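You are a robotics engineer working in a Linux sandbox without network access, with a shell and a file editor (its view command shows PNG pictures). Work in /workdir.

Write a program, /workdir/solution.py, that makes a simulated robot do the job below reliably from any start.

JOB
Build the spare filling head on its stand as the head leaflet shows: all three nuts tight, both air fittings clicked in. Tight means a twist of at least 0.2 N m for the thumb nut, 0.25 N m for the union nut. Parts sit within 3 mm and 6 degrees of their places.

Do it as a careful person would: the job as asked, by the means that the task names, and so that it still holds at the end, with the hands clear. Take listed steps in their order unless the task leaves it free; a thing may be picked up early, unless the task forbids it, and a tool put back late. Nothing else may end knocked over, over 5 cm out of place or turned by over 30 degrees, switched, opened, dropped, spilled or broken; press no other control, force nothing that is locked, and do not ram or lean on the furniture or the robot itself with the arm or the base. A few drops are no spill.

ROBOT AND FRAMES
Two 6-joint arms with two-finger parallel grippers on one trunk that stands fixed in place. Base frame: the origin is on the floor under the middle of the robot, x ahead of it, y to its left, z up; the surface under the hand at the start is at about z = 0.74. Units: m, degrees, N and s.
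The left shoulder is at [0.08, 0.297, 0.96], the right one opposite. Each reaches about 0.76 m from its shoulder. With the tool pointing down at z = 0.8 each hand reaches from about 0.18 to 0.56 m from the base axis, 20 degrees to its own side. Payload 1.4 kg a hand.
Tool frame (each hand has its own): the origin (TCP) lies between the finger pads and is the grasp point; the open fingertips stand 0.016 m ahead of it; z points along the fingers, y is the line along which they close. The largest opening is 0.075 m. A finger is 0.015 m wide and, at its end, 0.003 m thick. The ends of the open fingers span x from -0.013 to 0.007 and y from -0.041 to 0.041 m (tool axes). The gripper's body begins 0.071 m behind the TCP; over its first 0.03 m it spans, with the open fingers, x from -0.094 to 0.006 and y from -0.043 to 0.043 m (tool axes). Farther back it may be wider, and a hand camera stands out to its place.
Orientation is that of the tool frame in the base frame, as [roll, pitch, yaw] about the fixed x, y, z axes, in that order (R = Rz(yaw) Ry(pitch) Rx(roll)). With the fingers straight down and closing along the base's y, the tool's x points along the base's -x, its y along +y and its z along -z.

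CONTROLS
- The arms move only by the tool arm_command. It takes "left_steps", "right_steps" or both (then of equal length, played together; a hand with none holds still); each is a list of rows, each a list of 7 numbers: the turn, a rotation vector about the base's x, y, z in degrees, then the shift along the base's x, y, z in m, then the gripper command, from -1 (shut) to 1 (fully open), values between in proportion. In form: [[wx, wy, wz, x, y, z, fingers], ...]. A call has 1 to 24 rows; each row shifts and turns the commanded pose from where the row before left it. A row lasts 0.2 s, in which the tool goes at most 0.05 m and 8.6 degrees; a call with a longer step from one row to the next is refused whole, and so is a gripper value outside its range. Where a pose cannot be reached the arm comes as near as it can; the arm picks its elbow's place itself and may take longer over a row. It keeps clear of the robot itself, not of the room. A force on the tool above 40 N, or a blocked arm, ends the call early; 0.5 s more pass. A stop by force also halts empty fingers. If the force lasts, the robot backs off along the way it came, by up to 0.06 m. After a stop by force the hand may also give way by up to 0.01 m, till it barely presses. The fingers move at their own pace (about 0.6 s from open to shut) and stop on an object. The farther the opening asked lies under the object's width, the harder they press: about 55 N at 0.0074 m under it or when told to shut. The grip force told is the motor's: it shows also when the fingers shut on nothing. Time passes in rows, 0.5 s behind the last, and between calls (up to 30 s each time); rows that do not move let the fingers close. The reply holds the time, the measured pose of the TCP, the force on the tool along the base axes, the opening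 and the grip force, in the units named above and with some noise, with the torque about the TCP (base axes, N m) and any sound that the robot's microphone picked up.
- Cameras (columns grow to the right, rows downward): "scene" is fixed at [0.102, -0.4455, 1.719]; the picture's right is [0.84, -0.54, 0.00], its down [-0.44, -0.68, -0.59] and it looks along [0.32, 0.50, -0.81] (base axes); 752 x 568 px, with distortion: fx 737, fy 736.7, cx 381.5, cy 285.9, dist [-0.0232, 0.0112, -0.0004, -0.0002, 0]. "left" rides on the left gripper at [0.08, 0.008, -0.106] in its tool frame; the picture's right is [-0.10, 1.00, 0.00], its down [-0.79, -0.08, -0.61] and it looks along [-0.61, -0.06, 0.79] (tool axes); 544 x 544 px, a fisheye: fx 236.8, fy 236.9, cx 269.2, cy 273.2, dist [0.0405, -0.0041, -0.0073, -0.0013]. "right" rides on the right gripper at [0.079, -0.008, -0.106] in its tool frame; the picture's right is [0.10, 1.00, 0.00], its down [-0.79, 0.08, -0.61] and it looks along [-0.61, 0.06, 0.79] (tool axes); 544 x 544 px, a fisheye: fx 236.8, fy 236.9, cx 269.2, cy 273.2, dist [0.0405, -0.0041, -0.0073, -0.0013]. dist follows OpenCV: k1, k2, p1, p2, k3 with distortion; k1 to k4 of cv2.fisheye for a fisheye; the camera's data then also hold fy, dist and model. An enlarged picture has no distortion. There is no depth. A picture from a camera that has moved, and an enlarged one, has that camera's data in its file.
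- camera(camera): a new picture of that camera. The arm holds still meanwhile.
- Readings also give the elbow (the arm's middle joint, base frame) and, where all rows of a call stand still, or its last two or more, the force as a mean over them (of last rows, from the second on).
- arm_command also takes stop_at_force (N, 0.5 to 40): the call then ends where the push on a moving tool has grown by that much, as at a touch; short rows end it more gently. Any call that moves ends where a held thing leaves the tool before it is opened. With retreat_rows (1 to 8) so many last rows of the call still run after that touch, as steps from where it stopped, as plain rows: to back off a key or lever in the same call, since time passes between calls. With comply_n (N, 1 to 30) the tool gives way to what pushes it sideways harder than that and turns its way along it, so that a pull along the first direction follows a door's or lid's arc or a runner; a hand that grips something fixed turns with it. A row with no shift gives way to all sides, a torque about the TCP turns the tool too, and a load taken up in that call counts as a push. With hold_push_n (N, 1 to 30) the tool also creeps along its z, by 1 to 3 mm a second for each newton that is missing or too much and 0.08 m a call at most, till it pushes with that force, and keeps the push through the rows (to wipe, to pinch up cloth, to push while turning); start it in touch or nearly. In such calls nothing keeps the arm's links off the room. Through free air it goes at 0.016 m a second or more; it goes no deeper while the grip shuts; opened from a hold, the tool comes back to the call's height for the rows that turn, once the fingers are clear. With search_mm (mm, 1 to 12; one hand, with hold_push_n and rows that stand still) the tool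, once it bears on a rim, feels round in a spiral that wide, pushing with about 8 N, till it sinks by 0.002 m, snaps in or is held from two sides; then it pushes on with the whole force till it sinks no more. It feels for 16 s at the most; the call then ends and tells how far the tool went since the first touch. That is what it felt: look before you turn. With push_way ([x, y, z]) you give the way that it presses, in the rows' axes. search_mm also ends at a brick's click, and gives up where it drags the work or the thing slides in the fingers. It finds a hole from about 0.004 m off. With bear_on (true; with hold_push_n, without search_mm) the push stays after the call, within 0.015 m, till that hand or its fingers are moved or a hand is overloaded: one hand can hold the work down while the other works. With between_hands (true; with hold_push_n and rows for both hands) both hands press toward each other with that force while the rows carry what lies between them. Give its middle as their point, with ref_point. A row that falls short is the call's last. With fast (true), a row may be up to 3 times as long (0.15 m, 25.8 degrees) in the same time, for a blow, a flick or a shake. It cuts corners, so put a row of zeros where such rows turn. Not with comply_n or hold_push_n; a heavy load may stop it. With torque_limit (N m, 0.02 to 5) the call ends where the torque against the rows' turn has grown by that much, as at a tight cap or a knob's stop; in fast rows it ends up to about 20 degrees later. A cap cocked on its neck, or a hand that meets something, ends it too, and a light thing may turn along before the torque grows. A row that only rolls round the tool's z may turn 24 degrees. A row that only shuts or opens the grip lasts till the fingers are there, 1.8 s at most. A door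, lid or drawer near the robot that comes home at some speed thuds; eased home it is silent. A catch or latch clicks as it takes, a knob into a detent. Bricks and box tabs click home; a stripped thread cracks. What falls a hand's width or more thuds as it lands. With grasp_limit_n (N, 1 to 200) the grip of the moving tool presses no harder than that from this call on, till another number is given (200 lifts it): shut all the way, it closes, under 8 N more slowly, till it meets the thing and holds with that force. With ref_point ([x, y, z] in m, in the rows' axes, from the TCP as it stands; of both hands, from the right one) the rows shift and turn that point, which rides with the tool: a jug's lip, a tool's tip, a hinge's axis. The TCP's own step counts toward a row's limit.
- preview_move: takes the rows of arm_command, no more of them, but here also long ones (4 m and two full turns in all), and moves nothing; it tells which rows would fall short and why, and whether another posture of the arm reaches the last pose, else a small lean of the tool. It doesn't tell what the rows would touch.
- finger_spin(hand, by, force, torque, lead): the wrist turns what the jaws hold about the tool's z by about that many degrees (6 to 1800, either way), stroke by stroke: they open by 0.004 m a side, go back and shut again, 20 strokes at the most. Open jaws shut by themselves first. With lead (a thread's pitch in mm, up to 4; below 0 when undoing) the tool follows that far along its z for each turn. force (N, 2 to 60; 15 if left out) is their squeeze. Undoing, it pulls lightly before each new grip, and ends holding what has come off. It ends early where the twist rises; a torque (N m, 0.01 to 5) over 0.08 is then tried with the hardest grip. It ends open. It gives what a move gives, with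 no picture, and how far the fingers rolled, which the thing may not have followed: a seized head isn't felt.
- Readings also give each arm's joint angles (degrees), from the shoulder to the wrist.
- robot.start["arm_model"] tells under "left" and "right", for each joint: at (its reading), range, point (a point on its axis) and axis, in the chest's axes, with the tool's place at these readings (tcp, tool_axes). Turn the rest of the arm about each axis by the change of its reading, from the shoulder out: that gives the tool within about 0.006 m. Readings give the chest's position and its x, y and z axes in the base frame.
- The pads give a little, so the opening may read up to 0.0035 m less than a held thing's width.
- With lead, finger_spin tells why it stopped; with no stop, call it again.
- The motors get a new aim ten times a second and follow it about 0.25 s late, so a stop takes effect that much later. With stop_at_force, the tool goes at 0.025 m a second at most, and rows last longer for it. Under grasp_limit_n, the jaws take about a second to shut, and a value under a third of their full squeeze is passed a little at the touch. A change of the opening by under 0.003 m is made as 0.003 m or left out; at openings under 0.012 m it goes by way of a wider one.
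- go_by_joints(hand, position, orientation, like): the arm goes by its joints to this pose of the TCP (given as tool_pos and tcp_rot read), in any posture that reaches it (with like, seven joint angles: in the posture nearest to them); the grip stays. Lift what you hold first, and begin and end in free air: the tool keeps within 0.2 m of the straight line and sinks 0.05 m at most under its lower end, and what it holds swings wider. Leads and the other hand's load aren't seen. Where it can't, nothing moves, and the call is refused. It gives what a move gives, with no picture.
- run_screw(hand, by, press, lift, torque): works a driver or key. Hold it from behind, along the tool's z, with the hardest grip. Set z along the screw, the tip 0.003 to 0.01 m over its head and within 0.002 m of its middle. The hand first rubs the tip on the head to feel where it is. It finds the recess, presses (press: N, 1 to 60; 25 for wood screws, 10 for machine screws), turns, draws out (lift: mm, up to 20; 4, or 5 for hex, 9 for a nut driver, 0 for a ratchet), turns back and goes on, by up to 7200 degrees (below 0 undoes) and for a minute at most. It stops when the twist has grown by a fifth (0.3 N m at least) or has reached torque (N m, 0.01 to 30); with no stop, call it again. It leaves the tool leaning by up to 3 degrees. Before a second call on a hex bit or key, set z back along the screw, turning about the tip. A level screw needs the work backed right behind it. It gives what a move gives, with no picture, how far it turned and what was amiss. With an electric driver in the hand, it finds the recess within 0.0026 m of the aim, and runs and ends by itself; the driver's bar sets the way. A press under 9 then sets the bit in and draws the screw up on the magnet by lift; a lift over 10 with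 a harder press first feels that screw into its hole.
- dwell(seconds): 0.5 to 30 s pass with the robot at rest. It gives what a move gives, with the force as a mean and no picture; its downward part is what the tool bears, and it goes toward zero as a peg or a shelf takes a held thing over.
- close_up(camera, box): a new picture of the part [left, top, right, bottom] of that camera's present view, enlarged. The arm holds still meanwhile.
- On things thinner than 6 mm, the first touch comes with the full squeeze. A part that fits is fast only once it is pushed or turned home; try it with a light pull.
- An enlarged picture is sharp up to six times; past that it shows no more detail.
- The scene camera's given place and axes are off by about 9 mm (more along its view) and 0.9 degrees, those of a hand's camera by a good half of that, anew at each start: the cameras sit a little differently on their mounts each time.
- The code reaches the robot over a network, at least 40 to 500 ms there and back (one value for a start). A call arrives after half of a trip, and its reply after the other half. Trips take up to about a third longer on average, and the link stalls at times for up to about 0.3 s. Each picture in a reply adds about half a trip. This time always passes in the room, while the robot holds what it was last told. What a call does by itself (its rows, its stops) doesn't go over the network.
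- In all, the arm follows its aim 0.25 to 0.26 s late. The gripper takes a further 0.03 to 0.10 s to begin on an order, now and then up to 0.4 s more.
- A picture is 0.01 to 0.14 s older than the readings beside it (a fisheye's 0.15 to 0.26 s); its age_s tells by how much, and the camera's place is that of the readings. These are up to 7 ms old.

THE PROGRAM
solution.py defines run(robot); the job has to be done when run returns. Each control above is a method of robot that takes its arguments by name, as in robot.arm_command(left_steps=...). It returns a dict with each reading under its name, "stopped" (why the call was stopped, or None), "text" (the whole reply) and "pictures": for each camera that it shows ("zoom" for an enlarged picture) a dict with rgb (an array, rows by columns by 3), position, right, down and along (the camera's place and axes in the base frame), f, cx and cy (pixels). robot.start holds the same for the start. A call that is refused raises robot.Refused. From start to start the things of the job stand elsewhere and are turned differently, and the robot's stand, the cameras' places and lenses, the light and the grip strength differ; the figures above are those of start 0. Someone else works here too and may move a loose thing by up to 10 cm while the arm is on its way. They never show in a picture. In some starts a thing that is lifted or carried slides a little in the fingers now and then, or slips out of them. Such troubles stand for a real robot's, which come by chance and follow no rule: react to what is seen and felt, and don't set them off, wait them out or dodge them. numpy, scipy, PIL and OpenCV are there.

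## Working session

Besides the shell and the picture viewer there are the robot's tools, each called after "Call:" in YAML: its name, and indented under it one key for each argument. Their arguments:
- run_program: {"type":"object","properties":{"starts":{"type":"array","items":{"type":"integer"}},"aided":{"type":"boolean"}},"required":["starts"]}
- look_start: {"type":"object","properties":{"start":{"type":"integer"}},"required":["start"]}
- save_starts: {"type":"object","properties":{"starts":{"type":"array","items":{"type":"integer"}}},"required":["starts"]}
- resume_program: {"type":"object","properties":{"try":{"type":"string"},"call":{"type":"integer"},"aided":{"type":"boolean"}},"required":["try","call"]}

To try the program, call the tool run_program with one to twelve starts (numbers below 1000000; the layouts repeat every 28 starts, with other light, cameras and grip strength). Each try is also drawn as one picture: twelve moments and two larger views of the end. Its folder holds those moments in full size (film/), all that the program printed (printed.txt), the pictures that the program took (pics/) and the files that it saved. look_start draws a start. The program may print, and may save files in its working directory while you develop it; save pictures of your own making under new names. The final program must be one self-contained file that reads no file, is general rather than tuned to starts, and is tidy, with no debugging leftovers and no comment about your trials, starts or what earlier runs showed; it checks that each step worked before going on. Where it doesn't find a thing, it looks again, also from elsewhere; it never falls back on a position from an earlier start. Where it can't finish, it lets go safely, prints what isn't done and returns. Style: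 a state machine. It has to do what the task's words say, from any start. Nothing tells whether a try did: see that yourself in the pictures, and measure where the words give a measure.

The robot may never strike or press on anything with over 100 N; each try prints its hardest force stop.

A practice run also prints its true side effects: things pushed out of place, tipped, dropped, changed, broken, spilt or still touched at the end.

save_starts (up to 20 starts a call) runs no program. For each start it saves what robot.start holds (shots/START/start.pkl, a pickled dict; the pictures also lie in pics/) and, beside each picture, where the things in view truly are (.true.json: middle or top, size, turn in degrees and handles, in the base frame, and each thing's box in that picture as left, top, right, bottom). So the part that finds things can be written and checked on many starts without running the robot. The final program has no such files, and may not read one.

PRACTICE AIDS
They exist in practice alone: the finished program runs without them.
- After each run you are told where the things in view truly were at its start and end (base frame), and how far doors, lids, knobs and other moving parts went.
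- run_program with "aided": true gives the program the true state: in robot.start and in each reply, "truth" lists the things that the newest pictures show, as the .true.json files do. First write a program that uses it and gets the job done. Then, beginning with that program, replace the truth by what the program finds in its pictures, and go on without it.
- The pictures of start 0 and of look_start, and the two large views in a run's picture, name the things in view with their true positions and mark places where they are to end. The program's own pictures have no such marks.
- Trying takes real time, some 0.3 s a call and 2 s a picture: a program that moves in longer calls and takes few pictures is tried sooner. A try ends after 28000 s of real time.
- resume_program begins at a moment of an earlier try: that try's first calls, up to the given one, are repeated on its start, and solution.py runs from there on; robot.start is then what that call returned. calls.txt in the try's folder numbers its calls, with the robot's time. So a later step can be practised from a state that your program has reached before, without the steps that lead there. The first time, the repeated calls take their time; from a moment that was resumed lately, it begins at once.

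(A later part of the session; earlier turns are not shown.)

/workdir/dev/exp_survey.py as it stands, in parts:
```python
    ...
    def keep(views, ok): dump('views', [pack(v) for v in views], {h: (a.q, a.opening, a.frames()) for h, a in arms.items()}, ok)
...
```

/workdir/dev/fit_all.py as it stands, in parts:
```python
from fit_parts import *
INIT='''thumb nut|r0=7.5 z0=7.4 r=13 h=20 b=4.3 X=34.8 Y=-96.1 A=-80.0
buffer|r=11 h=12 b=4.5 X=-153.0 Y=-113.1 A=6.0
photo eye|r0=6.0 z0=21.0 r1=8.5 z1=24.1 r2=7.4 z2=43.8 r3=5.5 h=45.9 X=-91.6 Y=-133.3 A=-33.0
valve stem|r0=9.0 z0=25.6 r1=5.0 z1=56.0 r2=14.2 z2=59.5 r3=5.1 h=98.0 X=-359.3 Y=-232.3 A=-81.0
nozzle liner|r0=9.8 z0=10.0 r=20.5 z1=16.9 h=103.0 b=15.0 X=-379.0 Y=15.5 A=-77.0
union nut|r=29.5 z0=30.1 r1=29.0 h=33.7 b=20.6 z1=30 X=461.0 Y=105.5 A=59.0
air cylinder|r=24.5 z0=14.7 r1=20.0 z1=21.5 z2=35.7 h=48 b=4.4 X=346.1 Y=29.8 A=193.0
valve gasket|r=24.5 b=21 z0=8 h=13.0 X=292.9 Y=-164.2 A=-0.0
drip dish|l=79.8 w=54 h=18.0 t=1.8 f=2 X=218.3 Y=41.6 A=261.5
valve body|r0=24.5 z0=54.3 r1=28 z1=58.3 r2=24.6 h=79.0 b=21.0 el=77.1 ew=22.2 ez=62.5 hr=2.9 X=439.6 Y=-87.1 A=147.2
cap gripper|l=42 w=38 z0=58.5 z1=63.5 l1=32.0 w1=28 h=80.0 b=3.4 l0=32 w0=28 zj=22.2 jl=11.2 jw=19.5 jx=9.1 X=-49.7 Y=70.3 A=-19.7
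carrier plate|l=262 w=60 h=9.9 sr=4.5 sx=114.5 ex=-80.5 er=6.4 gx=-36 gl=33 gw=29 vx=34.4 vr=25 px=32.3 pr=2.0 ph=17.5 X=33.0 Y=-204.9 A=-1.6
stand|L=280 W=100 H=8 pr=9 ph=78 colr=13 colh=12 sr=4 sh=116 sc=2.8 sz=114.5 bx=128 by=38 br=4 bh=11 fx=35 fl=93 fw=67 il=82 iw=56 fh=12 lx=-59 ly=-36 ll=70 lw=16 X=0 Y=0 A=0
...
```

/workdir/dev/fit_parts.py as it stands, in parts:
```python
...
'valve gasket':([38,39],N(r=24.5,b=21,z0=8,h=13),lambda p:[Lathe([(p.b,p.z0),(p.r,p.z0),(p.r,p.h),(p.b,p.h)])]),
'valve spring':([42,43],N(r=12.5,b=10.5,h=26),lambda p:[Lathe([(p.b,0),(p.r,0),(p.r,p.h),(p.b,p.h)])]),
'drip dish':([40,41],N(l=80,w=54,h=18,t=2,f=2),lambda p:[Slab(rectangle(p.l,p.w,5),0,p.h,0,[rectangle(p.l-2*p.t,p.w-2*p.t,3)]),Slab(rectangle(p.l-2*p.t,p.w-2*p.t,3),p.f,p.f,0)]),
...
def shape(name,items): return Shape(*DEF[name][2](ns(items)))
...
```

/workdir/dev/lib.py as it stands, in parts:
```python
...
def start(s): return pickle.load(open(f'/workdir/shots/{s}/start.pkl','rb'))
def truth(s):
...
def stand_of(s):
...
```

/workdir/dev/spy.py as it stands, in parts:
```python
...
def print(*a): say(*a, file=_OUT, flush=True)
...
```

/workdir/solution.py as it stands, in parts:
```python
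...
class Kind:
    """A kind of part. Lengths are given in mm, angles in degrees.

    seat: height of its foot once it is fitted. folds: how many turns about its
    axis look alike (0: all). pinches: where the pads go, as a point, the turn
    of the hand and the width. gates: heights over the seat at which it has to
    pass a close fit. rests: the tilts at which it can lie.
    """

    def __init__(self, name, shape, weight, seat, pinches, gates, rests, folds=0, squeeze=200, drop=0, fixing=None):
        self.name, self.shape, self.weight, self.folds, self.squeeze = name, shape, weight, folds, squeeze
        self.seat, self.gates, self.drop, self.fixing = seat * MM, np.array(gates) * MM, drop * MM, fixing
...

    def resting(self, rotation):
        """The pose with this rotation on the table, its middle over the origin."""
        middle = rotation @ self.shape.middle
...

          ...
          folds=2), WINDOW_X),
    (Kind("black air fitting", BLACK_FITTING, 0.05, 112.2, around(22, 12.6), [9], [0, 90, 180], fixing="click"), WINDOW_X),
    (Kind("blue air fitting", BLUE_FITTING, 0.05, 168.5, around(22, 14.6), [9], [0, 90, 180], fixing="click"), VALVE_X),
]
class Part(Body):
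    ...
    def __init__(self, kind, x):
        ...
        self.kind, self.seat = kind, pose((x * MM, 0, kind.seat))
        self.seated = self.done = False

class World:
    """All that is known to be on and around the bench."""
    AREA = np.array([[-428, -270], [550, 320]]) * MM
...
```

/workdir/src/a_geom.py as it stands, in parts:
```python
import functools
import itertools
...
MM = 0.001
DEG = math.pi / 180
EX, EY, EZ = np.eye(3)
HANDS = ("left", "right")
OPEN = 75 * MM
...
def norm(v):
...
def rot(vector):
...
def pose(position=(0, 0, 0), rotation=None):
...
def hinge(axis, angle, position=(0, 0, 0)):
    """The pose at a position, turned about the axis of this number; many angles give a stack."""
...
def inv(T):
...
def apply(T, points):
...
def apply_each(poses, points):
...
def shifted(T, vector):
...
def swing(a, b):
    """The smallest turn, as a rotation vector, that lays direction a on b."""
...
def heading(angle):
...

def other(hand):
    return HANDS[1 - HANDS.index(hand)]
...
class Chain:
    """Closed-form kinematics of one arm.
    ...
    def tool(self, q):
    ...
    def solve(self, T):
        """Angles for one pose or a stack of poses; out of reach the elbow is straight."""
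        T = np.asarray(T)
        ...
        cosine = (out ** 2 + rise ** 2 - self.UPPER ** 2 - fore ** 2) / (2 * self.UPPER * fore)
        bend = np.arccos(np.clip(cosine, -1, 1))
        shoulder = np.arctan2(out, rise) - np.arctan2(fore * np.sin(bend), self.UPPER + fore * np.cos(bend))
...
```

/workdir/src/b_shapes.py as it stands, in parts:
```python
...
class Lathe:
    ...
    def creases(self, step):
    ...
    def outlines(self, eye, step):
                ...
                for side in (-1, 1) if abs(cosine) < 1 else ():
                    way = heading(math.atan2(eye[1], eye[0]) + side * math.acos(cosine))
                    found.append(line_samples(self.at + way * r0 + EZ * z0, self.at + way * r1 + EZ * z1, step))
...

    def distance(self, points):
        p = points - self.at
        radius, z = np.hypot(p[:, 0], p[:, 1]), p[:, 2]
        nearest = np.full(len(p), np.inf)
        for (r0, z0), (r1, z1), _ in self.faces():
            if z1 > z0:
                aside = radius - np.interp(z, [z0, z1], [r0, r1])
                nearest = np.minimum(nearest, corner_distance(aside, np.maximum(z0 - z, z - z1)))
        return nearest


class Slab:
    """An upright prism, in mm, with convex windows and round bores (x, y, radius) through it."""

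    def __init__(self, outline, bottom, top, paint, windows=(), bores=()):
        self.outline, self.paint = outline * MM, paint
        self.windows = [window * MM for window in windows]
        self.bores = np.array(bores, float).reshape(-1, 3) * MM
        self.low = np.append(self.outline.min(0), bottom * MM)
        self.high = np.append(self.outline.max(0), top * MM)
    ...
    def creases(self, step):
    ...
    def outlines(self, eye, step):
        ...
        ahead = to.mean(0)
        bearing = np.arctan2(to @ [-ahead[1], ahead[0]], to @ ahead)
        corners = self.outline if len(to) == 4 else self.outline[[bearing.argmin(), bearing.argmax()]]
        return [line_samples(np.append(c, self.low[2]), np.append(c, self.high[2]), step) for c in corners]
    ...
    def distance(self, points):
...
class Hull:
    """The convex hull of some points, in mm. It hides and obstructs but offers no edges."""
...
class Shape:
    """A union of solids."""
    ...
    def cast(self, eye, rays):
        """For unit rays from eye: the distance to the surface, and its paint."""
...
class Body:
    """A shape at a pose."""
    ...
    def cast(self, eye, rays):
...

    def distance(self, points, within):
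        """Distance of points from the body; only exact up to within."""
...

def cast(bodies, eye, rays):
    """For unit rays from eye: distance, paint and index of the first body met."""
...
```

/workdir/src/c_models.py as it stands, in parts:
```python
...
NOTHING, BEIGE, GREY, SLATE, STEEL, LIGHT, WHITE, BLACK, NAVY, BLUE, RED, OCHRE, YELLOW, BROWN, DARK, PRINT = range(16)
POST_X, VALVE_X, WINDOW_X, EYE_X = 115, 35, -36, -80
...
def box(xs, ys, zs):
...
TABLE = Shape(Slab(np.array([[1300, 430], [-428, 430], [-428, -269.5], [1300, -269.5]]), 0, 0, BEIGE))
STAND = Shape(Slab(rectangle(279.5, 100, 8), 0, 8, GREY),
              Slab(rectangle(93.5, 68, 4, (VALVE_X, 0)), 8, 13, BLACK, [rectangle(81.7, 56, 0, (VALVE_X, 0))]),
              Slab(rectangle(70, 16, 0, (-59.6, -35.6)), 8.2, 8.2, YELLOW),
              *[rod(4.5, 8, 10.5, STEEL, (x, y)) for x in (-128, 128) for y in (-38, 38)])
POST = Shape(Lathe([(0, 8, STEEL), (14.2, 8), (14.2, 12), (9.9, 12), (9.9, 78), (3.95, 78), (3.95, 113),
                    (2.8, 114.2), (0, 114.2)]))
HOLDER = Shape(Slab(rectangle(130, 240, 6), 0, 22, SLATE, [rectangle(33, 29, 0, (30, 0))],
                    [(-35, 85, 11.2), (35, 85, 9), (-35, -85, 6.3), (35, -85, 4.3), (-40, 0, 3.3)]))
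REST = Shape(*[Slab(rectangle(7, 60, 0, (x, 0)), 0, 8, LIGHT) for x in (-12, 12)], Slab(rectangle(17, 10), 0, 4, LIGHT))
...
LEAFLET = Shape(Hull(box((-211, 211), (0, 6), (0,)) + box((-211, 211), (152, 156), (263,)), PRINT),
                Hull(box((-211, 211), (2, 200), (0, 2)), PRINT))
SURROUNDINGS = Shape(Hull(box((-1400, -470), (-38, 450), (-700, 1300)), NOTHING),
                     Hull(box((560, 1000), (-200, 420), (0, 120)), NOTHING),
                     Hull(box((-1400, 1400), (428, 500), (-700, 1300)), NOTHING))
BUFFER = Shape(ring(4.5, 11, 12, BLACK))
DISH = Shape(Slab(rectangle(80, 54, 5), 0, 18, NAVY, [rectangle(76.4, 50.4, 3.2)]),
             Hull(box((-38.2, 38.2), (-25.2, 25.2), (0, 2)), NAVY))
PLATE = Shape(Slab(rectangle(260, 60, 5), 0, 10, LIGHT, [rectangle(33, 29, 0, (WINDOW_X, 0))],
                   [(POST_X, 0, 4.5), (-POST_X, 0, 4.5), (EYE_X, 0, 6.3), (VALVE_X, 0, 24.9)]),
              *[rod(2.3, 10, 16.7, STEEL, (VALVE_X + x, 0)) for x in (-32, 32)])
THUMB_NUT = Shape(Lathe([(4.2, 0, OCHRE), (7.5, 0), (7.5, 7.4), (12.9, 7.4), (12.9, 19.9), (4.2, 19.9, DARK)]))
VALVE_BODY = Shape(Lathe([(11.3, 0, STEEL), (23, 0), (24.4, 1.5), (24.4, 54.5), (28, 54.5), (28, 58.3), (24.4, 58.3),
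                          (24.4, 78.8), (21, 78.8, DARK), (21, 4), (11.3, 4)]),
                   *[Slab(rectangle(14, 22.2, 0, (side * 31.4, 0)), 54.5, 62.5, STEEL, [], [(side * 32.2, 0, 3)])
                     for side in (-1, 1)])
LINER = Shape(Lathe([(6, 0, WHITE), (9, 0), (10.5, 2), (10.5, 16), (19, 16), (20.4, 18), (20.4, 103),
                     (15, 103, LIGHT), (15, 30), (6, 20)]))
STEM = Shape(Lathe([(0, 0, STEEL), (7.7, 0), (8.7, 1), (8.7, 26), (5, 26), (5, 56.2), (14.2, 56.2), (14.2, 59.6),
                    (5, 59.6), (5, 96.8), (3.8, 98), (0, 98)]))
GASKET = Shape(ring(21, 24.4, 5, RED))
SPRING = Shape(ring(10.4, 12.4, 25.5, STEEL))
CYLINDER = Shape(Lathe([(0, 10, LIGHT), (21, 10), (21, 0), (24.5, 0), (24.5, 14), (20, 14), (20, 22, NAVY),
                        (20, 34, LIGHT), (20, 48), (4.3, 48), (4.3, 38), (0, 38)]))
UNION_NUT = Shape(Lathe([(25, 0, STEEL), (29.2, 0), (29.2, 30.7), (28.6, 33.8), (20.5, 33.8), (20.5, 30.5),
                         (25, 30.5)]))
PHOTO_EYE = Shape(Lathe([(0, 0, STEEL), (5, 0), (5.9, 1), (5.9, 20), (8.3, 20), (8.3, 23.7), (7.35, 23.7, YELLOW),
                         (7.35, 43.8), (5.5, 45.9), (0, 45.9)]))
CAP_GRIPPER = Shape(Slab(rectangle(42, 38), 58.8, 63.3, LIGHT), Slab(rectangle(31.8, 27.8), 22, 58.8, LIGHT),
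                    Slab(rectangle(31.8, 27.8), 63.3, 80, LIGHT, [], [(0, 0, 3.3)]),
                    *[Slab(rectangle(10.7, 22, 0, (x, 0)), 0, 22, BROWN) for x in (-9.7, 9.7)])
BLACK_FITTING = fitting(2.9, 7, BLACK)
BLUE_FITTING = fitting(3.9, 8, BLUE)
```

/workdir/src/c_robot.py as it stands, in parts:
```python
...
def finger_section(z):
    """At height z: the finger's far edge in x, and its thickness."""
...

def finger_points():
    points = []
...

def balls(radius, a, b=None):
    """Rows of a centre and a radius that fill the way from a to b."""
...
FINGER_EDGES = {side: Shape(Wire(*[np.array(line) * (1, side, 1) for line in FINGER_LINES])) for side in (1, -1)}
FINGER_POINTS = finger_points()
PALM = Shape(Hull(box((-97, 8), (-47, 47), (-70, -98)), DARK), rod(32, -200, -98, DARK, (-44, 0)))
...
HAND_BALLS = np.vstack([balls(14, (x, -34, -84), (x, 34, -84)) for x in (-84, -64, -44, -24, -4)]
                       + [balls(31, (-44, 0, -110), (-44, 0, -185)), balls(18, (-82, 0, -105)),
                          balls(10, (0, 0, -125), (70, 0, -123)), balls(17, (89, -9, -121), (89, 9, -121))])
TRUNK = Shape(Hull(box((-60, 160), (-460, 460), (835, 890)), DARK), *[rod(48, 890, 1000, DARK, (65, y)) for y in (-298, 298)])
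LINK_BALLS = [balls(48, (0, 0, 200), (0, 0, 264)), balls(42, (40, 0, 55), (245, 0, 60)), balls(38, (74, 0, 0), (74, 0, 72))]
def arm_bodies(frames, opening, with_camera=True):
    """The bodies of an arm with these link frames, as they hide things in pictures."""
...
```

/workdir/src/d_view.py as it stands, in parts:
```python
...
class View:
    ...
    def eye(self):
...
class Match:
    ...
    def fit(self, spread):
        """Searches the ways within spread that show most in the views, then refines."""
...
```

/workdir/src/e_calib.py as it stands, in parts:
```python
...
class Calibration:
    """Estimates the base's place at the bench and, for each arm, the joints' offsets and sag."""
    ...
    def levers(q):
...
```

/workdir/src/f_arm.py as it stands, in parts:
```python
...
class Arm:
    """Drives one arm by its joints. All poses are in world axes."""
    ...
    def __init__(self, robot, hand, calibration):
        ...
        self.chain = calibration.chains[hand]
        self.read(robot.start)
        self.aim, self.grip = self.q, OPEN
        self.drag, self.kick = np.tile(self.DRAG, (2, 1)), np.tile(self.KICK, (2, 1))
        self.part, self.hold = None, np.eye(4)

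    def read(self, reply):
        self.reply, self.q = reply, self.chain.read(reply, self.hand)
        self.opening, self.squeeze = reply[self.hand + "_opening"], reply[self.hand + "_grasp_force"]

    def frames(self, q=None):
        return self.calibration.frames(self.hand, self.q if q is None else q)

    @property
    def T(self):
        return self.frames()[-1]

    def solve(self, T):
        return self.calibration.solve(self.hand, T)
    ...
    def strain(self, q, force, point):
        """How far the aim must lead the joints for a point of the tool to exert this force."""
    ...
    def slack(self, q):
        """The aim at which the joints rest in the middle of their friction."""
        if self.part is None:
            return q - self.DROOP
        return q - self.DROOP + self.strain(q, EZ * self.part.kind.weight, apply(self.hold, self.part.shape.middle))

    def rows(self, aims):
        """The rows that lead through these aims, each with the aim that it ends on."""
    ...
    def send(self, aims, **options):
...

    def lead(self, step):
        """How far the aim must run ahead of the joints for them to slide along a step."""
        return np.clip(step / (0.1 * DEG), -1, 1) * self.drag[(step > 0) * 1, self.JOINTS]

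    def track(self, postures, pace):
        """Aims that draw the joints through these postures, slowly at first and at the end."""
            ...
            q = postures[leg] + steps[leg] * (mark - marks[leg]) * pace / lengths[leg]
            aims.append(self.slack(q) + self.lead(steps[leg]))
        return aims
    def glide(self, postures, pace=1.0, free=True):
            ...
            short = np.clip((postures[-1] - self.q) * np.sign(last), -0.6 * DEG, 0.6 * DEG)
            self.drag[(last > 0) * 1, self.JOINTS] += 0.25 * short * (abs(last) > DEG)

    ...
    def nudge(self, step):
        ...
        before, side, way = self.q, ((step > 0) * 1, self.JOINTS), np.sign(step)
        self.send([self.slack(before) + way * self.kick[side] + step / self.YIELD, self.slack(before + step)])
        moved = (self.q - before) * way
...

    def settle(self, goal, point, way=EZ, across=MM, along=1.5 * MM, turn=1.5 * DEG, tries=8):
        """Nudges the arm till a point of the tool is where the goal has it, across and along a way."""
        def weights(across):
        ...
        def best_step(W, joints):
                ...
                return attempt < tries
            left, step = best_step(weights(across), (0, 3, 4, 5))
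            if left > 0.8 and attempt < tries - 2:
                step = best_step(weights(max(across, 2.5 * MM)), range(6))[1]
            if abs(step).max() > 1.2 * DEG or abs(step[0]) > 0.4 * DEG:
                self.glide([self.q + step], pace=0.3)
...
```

View /workdir/dev/p.png

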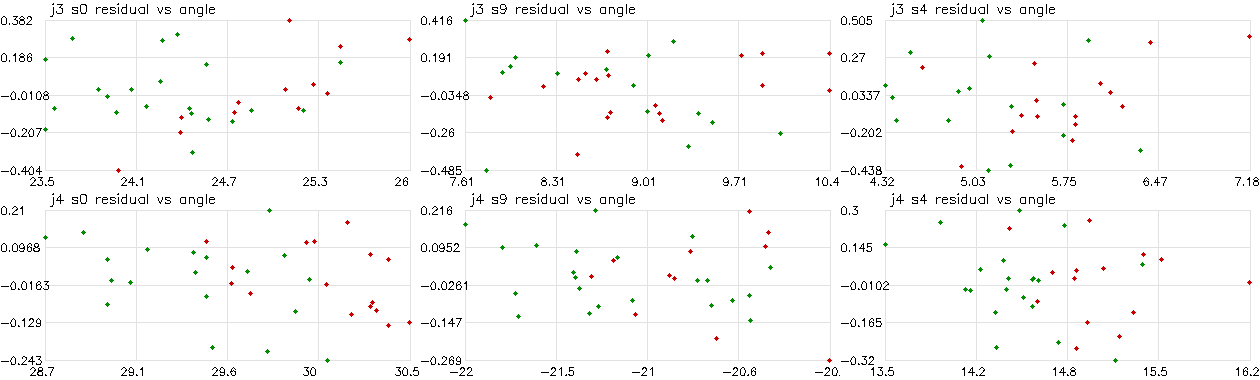

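```bash
cd /workdir; python - <<'E'
s=open('src/f_arm.py').read()
a=s.index("    DROOP ="); b=s.index("    STRIDE")
s=s[:a]+'''    BIAS = np.array([[0, -0.15, -0.23, 0.17, 0, 0], [0, 0, 0.28, -0.27, 0.4, 0]]) * DEG
    DRAG = np.array([[0.63, 1.22, 1.18, 1.41, 1.18, 1.0], [0, 2.7, 0.3, 0.39, 0, 0]]) * DEG
    YIELD = np.array([0.35, 0.65, 0.5, 0.4, 0.4, 0.42])
    SCATTER = np.array([0.1, 0.2, 0.2, 0.05, 0.05, 0.06]) * DEG
'''+s[b:]
s=s.replace("self.drag, self.kick = np.tile(self.DRAG, (2, 1)), np.tile(self.KICK, (2, 1))","self.drag, self.kick = np.zeros((2, 6)), np.full((2, 6), 1.33)")
a=s.index("        if self.part is None:\n            return q - self.DROOP"); b=s.index("    def rows(")
s=s[:a]+'''        aim = q + self.BIAS[0] + self.BIAS[1] * Calibration.levers(q)
        if self.part is None:
            return aim
        return aim + self.strain(q, EZ * self.part.kind.weight, apply(self.hold, self.part.shape.middle))

'''+s[b:]
s=s.replace('''    def lead(self, step):
        """How far the aim must run ahead of the joints for them to slide along a step."""
        return np.clip(step / (0.1 * DEG), -1, 1) * self.drag[(step > 0) * 1, self.JOINTS]
''','''    def lead(self, q, step):
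        """How far the aim must run ahead of the joints for them to slide along a step."""
        drag = self.DRAG[0] + self.DRAG[1] * Calibration.levers(q) + self.drag[(step > 0) * 1, self.JOINTS]
        return np.clip(step / (0.1 * DEG), -1, 1) * drag
''').replace("self.lead(steps[leg])","self.lead(q, steps[leg])").replace("+= 0.25 * short","+= 0.15 * short")
a=s.index("        self.send([self.slack(before) + way"); b=s.index("    def settle(")
s=s[:a]+'''        tug = self.kick[side] * self.lead(before, way) + step / self.YIELD
        self.send([self.slack(before) + tug, self.slack(before + step)])
        moved = (self.q - before) * way
        short = np.clip((abs(step) - moved) / self.YIELD / self.DRAG[0], -0.4, 0.4)
        stuck = moved < np.minimum(0.04 * DEG, abs(step) / 2)
        self.kick[side] = np.clip(self.kick[side] + abs(way) * (0.25 * short + 0.06 * stuck), 0.8, 2.2)

'''+s[b:]
s=s.replace("best_step(weights(across), (0, 3, 4, 5))","best_step(weights(across), (3, 4, 5))").replace("if left > 0.8 and attempt < tries - 2:","if left > 0.75 and attempt < tries - 3:").replace("if abs(step).max() > 1.2 * DEG or abs(step[0]) > 0.4 * DEG:","if abs(step).max() > 1.2 * DEG:")
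s=s.replace('''    def read(self, reply):
        self.reply, self.q = reply, self.chain.read(reply, self.hand)
        self.opening, self.squeeze = reply[self.hand + "_opening"], reply[self.hand + "_grasp_force"]
''','''    def read(self, reply):
        self.reply, self.q = reply, self.chain.read(reply, self.hand)
        self.opening = reply[self.hand + "_opening"]
        if self.part is not None:
            self.part.T = self.T @ self.hold

    def carry(self, part):
        """From now on this part (or nothing) rides with the tool."""
        self.part = part
        if part is not None:
            self.hold = inv(self.T) @ part.T
''').replace('''        self.read(robot.start)
''','''        self.part, self.hold = None, np.eye(4)
        self.read(robot.start)
''').replace('''1.33)
        self.part, self.hold = None, np.eye(4)
''','''1.33)
''')
s+='''
    def relax(self):
        self.send([self.slack(self.q)])

    def press(self, postures, point, force, shake=0.0, rounds=1, pace=0.3):
        """Moves through these postures and ends bearing down on a point, shaking the wrist if asked."""
        q = postures[-1]
        aims, push = self.track(postures, pace), self.strain(q, -EZ * force, point)
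        firm = aims[-1] + push
        aims += [aims[-1] + push * share for share in np.linspace(0, 1, 2 + int(force / 5))[1:]]
        if shake:
            firm[3:] = (self.slack(q) + push)[3:]
            sway = abs(self.lead(q, np.ones(6))) + shake
            for k in range(1, 6 * rounds + 1):
                aims.append(firm + sway * min(1, k / 4) * [0, 0, 0, math.cos(k), math.sin(k), math.cos(1.6 * k)])
        self.send(aims + [firm])
'''
open('src/f_arm.py','w').write(s)
s=open('src/a_geom.py').read()
s=s.replace("bend = np.arccos(np.clip(cosine, -1, 1))","bend = np.arccos(np.clip(cosine, -1, math.cos(11 * DEG)))").replace("out of reach the elbow is straight.","out of reach the elbow is all but straight.")
open('src/a_geom.py','w').write(s)
s=open('src/b_shapes.py').read()
a=s.index("    def distance(self, points, within):"); b=s.index("def cast(bodies")
s=s[:a]+'''    def distance(self, points):
        return self.shape.distance(apply(inv(self.T), points))


def clearance(centres, radii, bodies, enough):
    """For each row of balls, how far it keeps from the bodies, up to enough."""
    flat, radii = centres.reshape(-1, 3), np.tile(radii, len(centres))
    far, reach, (x, y, z) = np.full(len(flat), enough), radii + enough, flat.T.copy()
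    for body in bodies:
        corners = apply(body.T, body.shape.corners)
        middle, half = body.middle, np.ptp(corners, axis=0) / 2
        near = np.flatnonzero(abs(x - middle[0]) < half[0] + reach)
        near = near[(abs(y[near] - middle[1]) < half[1] + reach[near]) & (z[near] - middle[2] < half[2] + reach[near])]
        if len(near):
            far[near] = np.minimum(far[near], body.distance(flat[near]) - radii[near])
    return far.reshape(len(centres), -1).min(1)


'''+s[b:]
open('src/b_shapes.py','w').write(s)
s=open('src/c_models.py').read()
s=s.replace("SURROUNDINGS = Shape(Hull(","SURROUNDINGS = Shape(Hull(box((-428, 1300), (-269.5, 430), (-300, 0)), NOTHING),\n                     Hull(")
open('src/c_models.py','w').write(s)
s=open('src/c_robot.py').read()
a=s.index("def finger_points"); b=s.index("def balls(")
s=s[:a]+'''def finger_balls():
    """Points on a finger, each with the distance that it should keep."""
    points = []
    for z in (16, 11, 5, -2, -11, -21, -32, -45, -58):
        far, thick = finger_section(z)
        for x in np.linspace(far, 6, 2 + int((6 - far) / (11 - z / 5))):
            points += [(x, y, z, 2.5 - z / 30) for y in np.linspace(0, thick, 2 + int(thick / 16))]
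    return np.array(points) * MM


'''+s[b:]
s=s.replace("FINGER_POINTS = finger_points()","FINGER_BALLS = finger_balls()\nPAD = np.array([0, 0, 11.5]) * MM")
s+='''

def both_fingers(opening):
    one = FINGER_BALLS + [0, opening / 2, 0, 0]
    return np.vstack([one, one * [1, -1, 1, 1]])


def arm_balls(frames, opening, load=()):
    """Centres and radii of balls that hold an arm and its margins, for stacks of link frames."""
    hand = np.vstack([both_fingers(opening), HAND_BALLS + [0, 0, 0, 4 * MM], *load])
    groups = [link + [0, 0, 0, 10 * MM] for link in LINK_BALLS] + [hand]
    return (np.concatenate([apply_each(frame, group[:, :3]) for frame, group in zip(frames, groups)], 1),
            np.concatenate([group[:, 3] for group in groups]))
'''
open('src/c_robot.py','w').write(s)
E
cat > src/g_parts.py <<'E'


# --------------------------------------------------------------------------
# The job: what goes where, in the leaflet's order
# --------------------------------------------------------------------------

class Kind:
    """A kind of part. Lengths are given in mm, angles in degrees.

    seat: height of its foot once it is fitted. pinches: where the fingertips
    go, as a point, the turn of the hand and the width. gates: heights over the
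    seat at which it enters a close fit. rests: the tilts at which it can lie.
    folds: how many turns about its axis look alike (0: all). drop: how far
    over the seat the fingers have to let go.
    """
    TILTS = np.array([*range(-130, 141, 10), 35, 45, 55]) * DEG

    def __init__(self, name, shape, weight, seat, pinches, gates, rests, folds=0, squeeze=200, drop=0, fixing=None):
        self.name, self.shape, self.weight, self.folds, self.squeeze = name, shape, weight, folds, squeeze
        self.seat, self.gates, self.drop, self.fixing = seat * MM, np.array(gates) * MM, drop * MM, fixing
        self.pinches = [(np.array(point) * MM, turn * DEG, width * MM) for point, turn, width in pinches]
        self.turns = hinge(2, np.linspace(0, 2 * math.pi, folds or 24, endpoint=False))
        self.points = shape.creases(max(4 * MM, shape.radius / 6))[:, :3]
        self.rests = [self.resting(rot(EY * tilt * DEG) @ rot(EZ * roll * DEG)) for tilt in rests
                      for roll in ((0, 90) if folds and tilt % 180 else (0,))]

    def resting(self, rotation):
        """The pose with this rotation on the table, its middle over the origin."""
        middle = rotation @ self.shape.middle
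        return pose((-middle[0], -middle[1], -(self.points @ rotation[2]).min()), rotation)

    @functools.cached_property
    def grips(self):
        """Poses of the tool in the part's axes, with the width held and the tool's tilt."""
        found = []
        for (point, turn, width), tilt in itertools.product(self.pinches, self.TILTS):
            rise = (6 * abs(math.sin(tilt)) + 4.5 * max(math.cos(tilt), 0)) * MM
            T = pose(point + EZ * rise, leaning(turn, tilt)) @ pose(-PAD + EZ * 2 * MM * (width > 35 * MM and tilt > 1))
            fingers = both_fingers(width + 6 * MM)
            if self.shape.distance(apply(T, np.vstack([fingers, HAND_BALLS])[:, :3])).min() > 1.5 * MM:
                found.append((T, width, tilt))
        return [np.array(column) for column in zip(*found)]

    def nearest(self, goal, T):
        """Of the poses that look like the goal, the one nearest to T."""
        if not self.folds:
            return pose(goal[:3, 3], rot(swing(T[:3, 2], goal[:3, 2])) @ T[:3, :3])
        return max(goal @ self.turns, key=lambda option: option[:3, 0] @ T[:3, 0])


def around(height, width, turns=(0,)):
    return [((0, 0, height), turn, width) for turn in turns]


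BUFFERS = Kind("buffer", BUFFER, 0.05, 78, around(2.5, 22), [36], [0, 90])
THUMB_NUTS = Kind("thumb nut", THUMB_NUT, 0.4, 100, around(8.5, 26), [14], [0, 90, 180], fixing="screw")
STEPS = [
    (BUFFERS, -POST_X, None),
    (BUFFERS, POST_X, None),
    (Kind("drip dish", DISH, 0.2, 8, [((x, 0, 8), turn, 1.8) for x in (39.1,) for turn in (90, 270)]
          + [((0, y, 8), turn, 1.8) for y in (26.1,) for turn in (0, 180)], [5], [0, 180], folds=2), VALVE_X, None),
    (Kind("carrier plate", PLATE, 2.5, 90, [((-4, 0, 1), turn, 31) for turn in (90, 270)]
          + [((-4, 0, 1), turn, 60) for turn in (0, 180)], [24], [0], folds=1), 0, None),
    (THUMB_NUTS, -POST_X, None),
    (THUMB_NUTS, POST_X, None),
    (Kind("valve body", VALVE_BODY, 2.0, 45.5, around(66, 49, range(0, 180, 15)), [54.5, 6.7], [0, 90, 180], folds=2),
     VALVE_X, PLATE),
    (Kind("nozzle liner", LINER, 0.8, 34, around(92, 41), [74.5], [0, 58, 70, 82, 90, 180], drop=2), VALVE_X, VALVE_BODY),
    (Kind("valve stem", STEM, 0.6, 56, around(86, 10), [25], [0, 83]), VALVE_X, LINER),
    (Kind("valve gasket", GASKET, 0.03, 124.5, around(-1.5, 49), [12.5], [0], squeeze=5, drop=3), VALVE_X, LINER),
    (Kind("valve spring", SPRING, 0.05, 115.6, around(15, 25), [21.5], [0, 90], drop=9), VALVE_X, LINER),
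    (Kind("air cylinder", CYLINDER, 1.2, 129.5, around(33, 40), [7.5], [0, 97, 180]), VALVE_X, LINER),
    (Kind("union nut", UNION_NUT, 1.2, 113, around(18, 58.5), [34], [0, 90, 180], fixing="screw"), VALVE_X, CYLINDER),
    (Kind("photo eye", PHOTO_EYE, 0.2, 80, around(30, 14.7), [20], [0, 93]), EYE_X, PLATE),
    (Kind("cap gripper", CAP_GRIPPER, 1.0, 41.2, around(67, 31.8, [90]) + around(67, 27.8), [58.8, 36.8], [0, 85, 180],
          folds=2), WINDOW_X, PLATE),
    (Kind("black air fitting", BLACK_FITTING, 0.05, 112.2, around(16, 12.6), [9], [0, 91, 180], fixing="click"),
     WINDOW_X, CAP_GRIPPER),
    (Kind("blue air fitting", BLUE_FITTING, 0.05, 168.5, around(16, 14.6), [9], [0, 91, 180], fixing="click"),
     VALVE_X, CYLINDER),
]


class Part(Body):
    """A part of the job, to be fitted into its host. Its pose T is None while its place is unknown."""

    def __init__(self, kind, x, host):
        super().__init__(kind.shape, None)
        self.kind, self.host, self.drawn = kind, host, pose((x * MM, 0, kind.seat))
        self.seated = self.done = False

    @property
    def seat(self):
        """Its place as drawn, shifted by the play that its host has taken up."""
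        if self.host is None or not self.host.seated:
            return self.drawn
        mouth = np.append(self.drawn[:2, 3], self.host.kind.seat + self.host.shape.high[2])
        play = apply(self.host.T @ inv(self.host.kind.nearest(self.host.drawn, self.host.T)), mouth) - mouth
        return shifted(self.drawn, np.clip(play, -1.5 * MM, 1.5 * MM) * [1, 1, 0])

    def floor(self, T):
        return apply(T, self.kind.points)[:, 2].min()


class World:
    """All that is known to be on and around the bench."""
    AREA = np.array([[-428, -270], [550, 320]]) * MM

    def __init__(self):
        self.table, self.stand = Body(TABLE, pose()), Body(STAND, pose())
        self.posts = [Body(POST, pose(EX * x * MM)) for x in (-POST_X, POST_X)]
        self.holder, self.rest = Body(HOLDER, pose((-0.26, -0.05, 0))), Body(REST, pose((0.29, -0.16, 0)))
        self.bench = [self.stand, *self.posts, self.holder, self.rest, self.table]
        self.surroundings, self.leaflet = Body(SURROUNDINGS, pose()), Body(LEAFLET, pose(EY * 0.1))
        self.parts = []
        for kind, x, host in STEPS:
            self.parts.append(Part(kind, x, next((part for part in self.parts if part.shape is host), None)))

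    def fixed(self, but=None):
        return self.bench + [part for part in self.parts if part.seated and part is not but]

    def loose(self):
        return [part for part in self.parts if part.T is not None and not part.seated]

    def bodies(self, *but):
        return [*self.bench, self.leaflet] + [part for part in self.parts if part.T is not None and part not in but]

    def before(self, part):
        """The bench as it will be when it is this part's turn, without the loose parts."""
        return [*self.bench, self.leaflet] + [Body(p.shape, p.drawn) for p in self.parts[:self.parts.index(part)]]

    def grid(self, step):
        xs, ys = (np.arange(low + step / 2, high, step) for low, high in self.AREA.T)
        return np.stack([*np.meshgrid(xs, ys), np.zeros((len(ys), len(xs)))], -1)
E
python - <<'E'
s=open('/workdir/src/a_geom.py').read()
s=s.replace('''def other(hand):''','''def leaning(turn, tilt):
    """The tool's axes with the fingers leaning from straight down toward a heading."""
    return rot(EZ * turn) @ rot(EY * (math.pi - tilt))


def bearing(v):
    return math.atan2(v[1], v[0])


def other(hand):''')
s=s.replace("import functools","import dataclasses\nimport enum\nimport functools")
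open('/workdir/src/a_geom.py','w').write(s)
s=open('/workdir/src/b_shapes.py').read()
s=s.replace("bearing = np.arctan2","angle = np.arctan2").replace("[bearing.argmin(), bearing.argmax()]","[angle.argmin(), angle.argmax()]").replace("math.atan2(eye[1], eye[0])","bearing(eye)")
open('/workdir/src/b_shapes.py','w').write(s)
E
cat > src/j_plan.py <<'E'


# --------------------------------------------------------------------------
# Planning: grips, places to set a part down, and ways through the air
# --------------------------------------------------------------------------

PARK = np.array([0, -40, 35, 75, 0, 0]) * DEG
HOVER = 28 * MM


@dataclasses.dataclass
class Move:
    """One carry of a part: the tool's poses at both ends, and the part's pose at the end."""
    cost: float
    part: Part
    arm: Arm
    width: float
    opening: float
    grip: np.ndarray
    place: np.ndarray
    goal: np.ndarray
    final: bool


class Planner:
    MARGINS = (9 * MM, 5.5 * MM)
    ROOMY, AIRY = 8 * MM, 18 * MM

    def __init__(self, arms, calibration, world):
        self.arms, self.calibration, self.world = arms, calibration, world

    def slack(self, arm, postures, opening, bodies, enough, floor=None, load=()):
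        """How far the arm keeps clear beyond its margins; fingertips may come down to a floor."""
        centres, radii = arm_balls(arm.frames(postures), opening, load)
        if floor is not None:
            centres[..., 2] += np.clip(floor + 9 * MM - centres[..., 2], 0, 4.5 * MM) * (radii < 2.6 * MM)
        return clearance(centres, radii, [*bodies, self.world.surroundings, Body(TRUNK, self.calibration.base)], enough)

    def entry(self, part):
        """The height over its seat at which a part is well clear of what it goes into."""
        lifts = np.arange(0, 140, 2) * MM
        points = apply(part.drawn, part.kind.points) + lifts[:, None, None] * EZ
        far = clearance(points, np.zeros(points.shape[1]), self.world.before(part), 20 * MM)
        return lifts[far < 11 * MM].max()

    def effort(self, arm, tools, lifts):
        """How awkward these tool poses are for an arm, and its postures there at each lift."""
        postures = arm.solve(np.stack([shifted(tools, EZ * lift) for lift in lifts], -3))
        room = arm.chain.room(postures).min(-1)
        cost = 2 * np.maximum(0, 1 - room / (22 * DEG)) ** 2 + postures[..., 0, 4:] ** 2 @ [0.5, 0.25]
        return np.where(room > 4.5 * DEG, cost, np.inf), postures

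    def holds(self, arm, part, T, lift, bodies=None, seat=False, wanted=True):
        """For each grip of a part at pose T: the least cost, the tool's pose and the opening."""
        grips, widths, tilts = part.kind.grips
        if not part.kind.folds and abs(T[2, 2]) < 0.9:
            T = T @ hinge(2, bearing(T[2, :2]))
        tools = T @ part.kind.turns @ grips[:, None]
        cost, postures = self.effort(arm, tools, np.linspace(0, 1, 3) ** 1.5 * lift)
        cost[(abs(tools[..., 2, 1]) > 0.2) | (tools[..., 2, 2] > 0.2) | ~np.reshape(wanted, (-1, 1))] = np.inf
        cost += ((np.arccos(np.clip(-tools[..., 2, 2], -1, 1)) - 20 * DEG) / ((40 if seat else 60) * DEG)) ** 2
        openings = np.zeros(cost.shape)
        for width in np.unique(widths) if bodies is not None else ():
            chosen = np.nonzero(np.isfinite(cost) & (widths == width)[:, None])
            if len(chosen[0]):
                tried = np.minimum(width + 2 * np.array(self.MARGINS), OPEN)
                slack = np.array([self.slack(arm, postures[chosen].reshape(-1, 6), opening, bodies, self.ROOMY,
                                             part.floor(T)).reshape(-1, 3).min(1) for opening in tried])
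                crowding = np.where(slack > 0, 2 * (1 - slack / self.ROOMY) ** 2, np.inf) + [[0], [0.3 * (not seat)]]
                cost[chosen] += crowding.min(0)
                openings[chosen] = tried[crowding.argmin(0)]
        best = np.arange(len(cost)), cost.argmin(1)
        return cost[best], tools[best], openings[best]

    def seat_holds(self, arm, part, bodies):
        T = shifted(part.drawn, EZ * part.kind.drop)
        return self.holds(arm, part, T, self.entry(part) - part.kind.drop, bodies, seat=True)

    @functools.lru_cache(maxsize=40)
    def later_holds(self, arm, part):
        return self.seat_holds(arm, part, self.world.before(part))

    @staticmethod
    def move(part, arm, pick, place, goal, final):
        best = (pick[0] + place[0]).argmin()
        return Move(pick[0][best] + place[0][best], part, arm, part.kind.grips[1][best], pick[2][best],
                    inv(part.T) @ pick[1][best], place[1][best], goal, final)

    def direct(self, part, bodies):
        """The best move that takes a part straight to its seat; its cost may be infinite."""
        moves = []
        for arm in self.arms.values():
            pick = self.holds(arm, part, part.T, HOVER, bodies)
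            moves.append(self.move(part, arm, pick, self.seat_holds(arm, part, bodies), part.seat, True))
        return min(moves, key=lambda move: move.cost)

    def onward(self, part, T, bodies=None):
        """The cost of taking a part from pose T to its seat when its turn has come."""
        costs = []
        for arm in self.arms.values():
            seat = self.later_holds(arm, part)[0]
            costs.append((self.holds(arm, part, T, HOVER, bodies, wanted=np.isfinite(seat))[0] + seat).min())
        return min(costs)

    def spots(self, part):
        """Free places on the table, each with a cost for how cramped it is."""
        cells = self.world.grid(15 * MM).reshape(-1, 3)
        columns = cells[:, None] + np.array([4, 20, 60])[:, None] * EZ * MM
        things = [body for body in self.world.bodies(part) if body is not self.world.table]
        free = np.minimum(clearance(columns, np.zeros(3), things, 0.2), (cells[:, :2] - self.world.AREA[0]).min(1))
        free -= np.sort(part.shape.high - part.shape.low)[1] / 2
        shoulders = np.array([apply(self.calibration.base, arm.chain.foot) for arm in self.arms.values()])
        away = np.linalg.norm((cells[:, None] - shoulders)[..., :2], axis=-1)
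        cost = 2 * np.maximum(0, 1 - free / (45 * MM)) ** 2
        rank = np.where(free > 12 * MM, cost + (away.min(1) / 0.1 - 3.6) ** 2 + away.max(1) / 0.3, np.inf)
        found = []
        while len(found) < 10 and np.isfinite(rank.min()):
            found.append((cells[rank.argmin()], cost[rank.argmin()]))
            rank[np.linalg.norm(cells - found[-1][0], axis=1) < 60 * MM] = np.inf
        return found

    def stage(self, part, keep_clear=None):
        """The best move that sets a part down where it can be taken to its seat from, or None."""
        bodies = self.world.bodies(part)
        picks = {arm: self.holds(arm, part, part.T, HOVER, bodies) for arm in self.arms.values()}
        picks = {arm: pick for arm, pick in picks.items() if np.isfinite(pick[0]).any()}
        things = [body for body in bodies if body is not self.world.table]
        rests = [rest for rest in part.kind.rests if rest[2, 2] > 0.9 or (abs(rest[2, 2]) < 0.13 and part.T[2, 2] < 0.9)]
        options = []
        for (spot, cramped), rest in itertools.product(self.spots(part) if picks else (), rests):
            period = 360 if rest[2, 2] < 0.9 else 360 // (part.kind.folds or 360)
            for turn in range(0, period, 30):
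                T = hinge(2, turn * DEG, spot) @ rest
                points = apply(T, part.kind.points)
                if clearance(points[None], np.zeros(len(points)), things, 20 * MM)[0] < 10 * MM:
                    continue
                if keep_clear is not None and norm(spot - keep_clear) < 0.15:
                    continue
                onward = self.onward(part, T) if part.T[2, 2] > -0.9 else min(self.onward(part, T), 9)
                for arm, pick in picks.items() if np.isfinite(onward) else ():
                    options.append((cramped + onward + (pick[0] + self.holds(arm, part, T, HOVER)[0]).min(), cramped, arm, T))
        moves, later = [], self.world.before(part) + [p for p in self.world.loose() if p is not part]
        for hope, cramped, arm, T in sorted(options, key=lambda option: option[0])[:40]:
            if not np.isfinite(hope) or len(moves) == 5:
                break
            place = self.holds(arm, part, T, HOVER, bodies, wanted=np.isfinite(picks[arm][0]))
            move = self.move(part, arm, picks[arm], place, T, False)
            if np.isfinite(move.cost) and part.T[2, 2] > -0.9:
                move.cost += cramped + self.onward(part, T, later)
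            if np.isfinite(move.cost):
                moves.append(move)
        return min(moves, key=lambda move: move.cost, default=None)

    def unblock(self, part):
        """A move that takes away the nearest loose part that hems this one in, or None."""
        near = sorted((p for p in self.world.loose() if p is not part), key=lambda p: norm(p.middle - part.middle))
        for hope in (self.direct, self.any_hold):
            for count, neighbour in enumerate(near):
                if np.isfinite(hope(part, self.world.bodies(part, *near[:count + 1])).cost):
                    move = self.stage(neighbour, keep_clear=part.middle)
                    if move:
                        return move
        return None

    def any_hold(self, part, bodies):
        picks = [(arm, self.holds(arm, part, part.T, HOVER, bodies)) for arm in self.arms.values()]
        return min((self.move(part, arm, pick, pick, part.T, False) for arm, pick in picks), key=lambda move: move.cost)

    def in_the_way(self, part):
        """Tells if a loose part has to be moved before the head is built up over it or in front of it."""
        points = abs(apply(part.T, part.kind.points))
        if ((points[:, 0] < 145 * MM) & (points[:, 1] < 45 * MM)).any():
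            return True
        later = self.any_hold(part, self.world.before(part)).cost
        return later > self.any_hold(part, self.world.before(self.world.parts[0])).cost + 3

    def plan(self, part):
        """The next move toward seating a part."""
        direct = self.direct(part, self.world.bodies(part))
        staged = self.stage(part) if direct.cost > 6 else None
        if staged and staged.cost < direct.cost + 1 - 2 * part.handled:
            return staged
        return direct if np.isfinite(direct.cost) else self.unblock(part)

    def ladder(self, arm, q):
        """Ways out of a posture: straight up by more and more, and then also back."""
        T = arm.frames(q)[-1]
        back = (apply(self.calibration.base, arm.chain.foot) - T[:3, 3]) * [1, 1, 0]
        back *= max(0, 1 - 0.3 / norm(back))
        ways, up = [[q]], [q]
        for lift in np.array([25, 55, 95, 140, 190, 245, 300]) * MM:
            if T[2, 3] + lift < 0.36:
                over, aside = (np.clip(arm.solve(shifted(T, EZ * lift + shift)), arm.chain.low + 4 * DEG,
                                       arm.chain.high - 4 * DEG) for shift in (0, back))
                up = up + [over]
                ways += [up, up + [aside]]
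        return ways

    def route(self, arm, goal):
        """Postures that lead an arm to this one clear of everything, or None."""
        mate = self.arms[other(arm.hand)]
        bodies = self.world.bodies(arm.part) + arm_bodies(mate.frames(), mate.opening)
        load = [np.insert(apply(arm.hold, arm.part.kind.points), 3, 0, axis=1)] if arm.part else []

        @functools.cache
        def slack(a, b):
            postures = np.linspace(a, b, 2 + int(max(abs(np.subtract(a, b)) * [3, 3, 2, 1.5, 1, 1]) / (6 * DEG)))
            return self.slack(arm, postures, max(arm.opening, arm.grip), bodies, self.AIRY, load=load).min()

        def length(way):
            return (abs(np.diff(way, axis=0)) / Arm.STRIDE).max(1).sum()

        def climbs(way):
            least = min(slack(way[0], way[0]) - 1.5 * MM, 3 * MM)
            return all(slack(a, b) >= least for a, b in itertools.pairwise(way))

        outs, ins = ([way for way in (list(map(tuple, way)) for way in self.ladder(arm, q)) if climbs(way)]
                     for q in (arm.q, goal))
        ways = sorted(itertools.product(outs, ins), key=lambda pair: length(pair[0] + pair[1][::-1]))
        for wanted in (self.AIRY, self.AIRY / 2, 2 * MM):
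            for out, home in ways:
                if slack(out[-1], home[-1]) >= wanted:
                    return list(np.array(out[1:] + home[::-1]))
        return None
E
sed -i 's/self.seated = self.done = False/self.seated, self.done, self.handled = False, False, 0/' src/g_parts.py
cat > dev/fake.py <<'E'
from lib import *
def true_pose(kind,t,W):
    R=rot(EZ*t['yaw']*DEG)@rot(EY*t['tilt']*DEG)
    return W@pose(np.array(t['centre'])-R@kind.shape.middle,R)
class FakeRobot:
    def __init__(s,n): s.start=start(n)
def setup(s):
    robot=FakeRobot(s); W=inv(stand_of(s)); cal=Calibration({h:Chain(robot.start,h) for h in HANDS},W)
    arms={h:Arm(robot,h,cal) for h in HANDS}; world=World(); Tr=truth(s)
    for a in arms.values(): a.q=PARK
    B={0:(-73,147,-2.5),1:(-25,115,0),2:(-74,159,-2),3:(-4,164,-4),4:(-9,156,2),5:(-48,119,4),6:(-39,171,-11),7:(42,162,3),8:(16,166,-13),9:(-55,161,-8),10:(58,166,0),11:(62,165,14),12:(-25,145,-2),13:(51,144,-3),14:(-8,143,9),15:(-1,142,-2),16:(-35,173,-8),17:(-9,157,-9),18:(79,123,-3),19:(-26,144,8)}[s]
    world.leaflet.T=hinge(2,B[2]*DEG,(B[0]*MM,B[1]*MM,0))
    for p in world.parts:
        t=next((t for t in Tr if t['name']==p.kind.name),None)
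        if t: Tr.remove(t); p.T=true_pose(p.kind,t,W)
    return robot,cal,arms,world
E
cat > dev/sim_plan.py <<'E'
from fake import *
for s in map(int,sys.argv[1:]):
    robot,cal,arms,world=setup(s); P=Planner(arms,cal,world); t0=time.time(); out=[]
    def do(m):
        a=m.arm; p=m.part; a.opening=a.grip=m.opening; T=p.T@m.grip
        q=a.solve(shifted(T,EZ*HOVER)); r1=P.route(a,q); a.q=a.solve(T); a.carry(p); a.q=q; a.opening=a.grip=m.width
        q=a.solve(shifted(m.place,EZ*(P.entry(p)-p.kind.drop if m.final else HOVER))); r2=P.route(a,q); a.q=q; a.carry(None); p.T=m.goal; p.seated=m.final; p.handled+=1
        r3=P.route(a,PARK); a.q=PARK
        out.append('%s%s:%s%.0f/%.0f(%.1f)%s'%('' if m.final else '~',p.kind.name.split()[-1],a.hand[0],np.degrees(np.arccos(-T[2,2].clip(-1,1))),np.degrees(np.arccos(-m.place[2,2].clip(-1,1))),m.cost,''.join('!%d'%i for i,r in enumerate((r1,r2,r3)) if r is None)))
    for p in world.parts[3:]:
        if p.T is not None and P.in_the_way(p):
            m=P.stage(p)
            do(m) if m else out.append('CANTSTAGE '+p.kind.name)
    for p in world.parts:
        if p.T is None: continue
        for k in range(4):
            m=P.plan(p)
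            if m is None: break
            do(m)
            if m.final: break
        if not p.seated: out.append('FAIL '+p.kind.name); p.T=p.drawn; p.seated=True
    print(s,' '.join(out),'%.0fs'%(time.time()-t0))
E
python dev/sim_plan.py 0 1
```

```text
0 buffer:l20/20(0.3) buffer:l40/40(1.8) dish:r30/30(1.7) plate:l20/20(1.0) nut:l20/20(0.1) nut:l30/30(0.2) body:r40/40(0.4) liner:l30/30(0.5) stem:l30/30(0.9) gasket:l30/30(0.2) spring:l30/30(1.9) cylinder:r40/40(0.4) nut:r40/40(0.4) eye:l20/20(0.2) gripper:l20/20(0.8) fitting:l41/50(3.0) 8s
1 ~nut:l20/20(0.2) ~gripper:l20/20(1.0) CANTSTAGE blue air fitting buffer:l10/10(0.9) buffer:l20/20(1.3) dish:r35/35(1.6) plate:l10/10(0.9) nut:l10/10(0.4) nut:l20/20(0.1) body:l30/30(0.1) liner:l20/20(0.4) stem:l20/20(0.8) gasket:l20/20(0.1) spring:l20/20(1.5) cylinder:l30/30(0.1) nut:l30/30(0.2) eye:l10/10(0.4) gripper:l20/20(0.6) FAIL blue air fitting 11s
```

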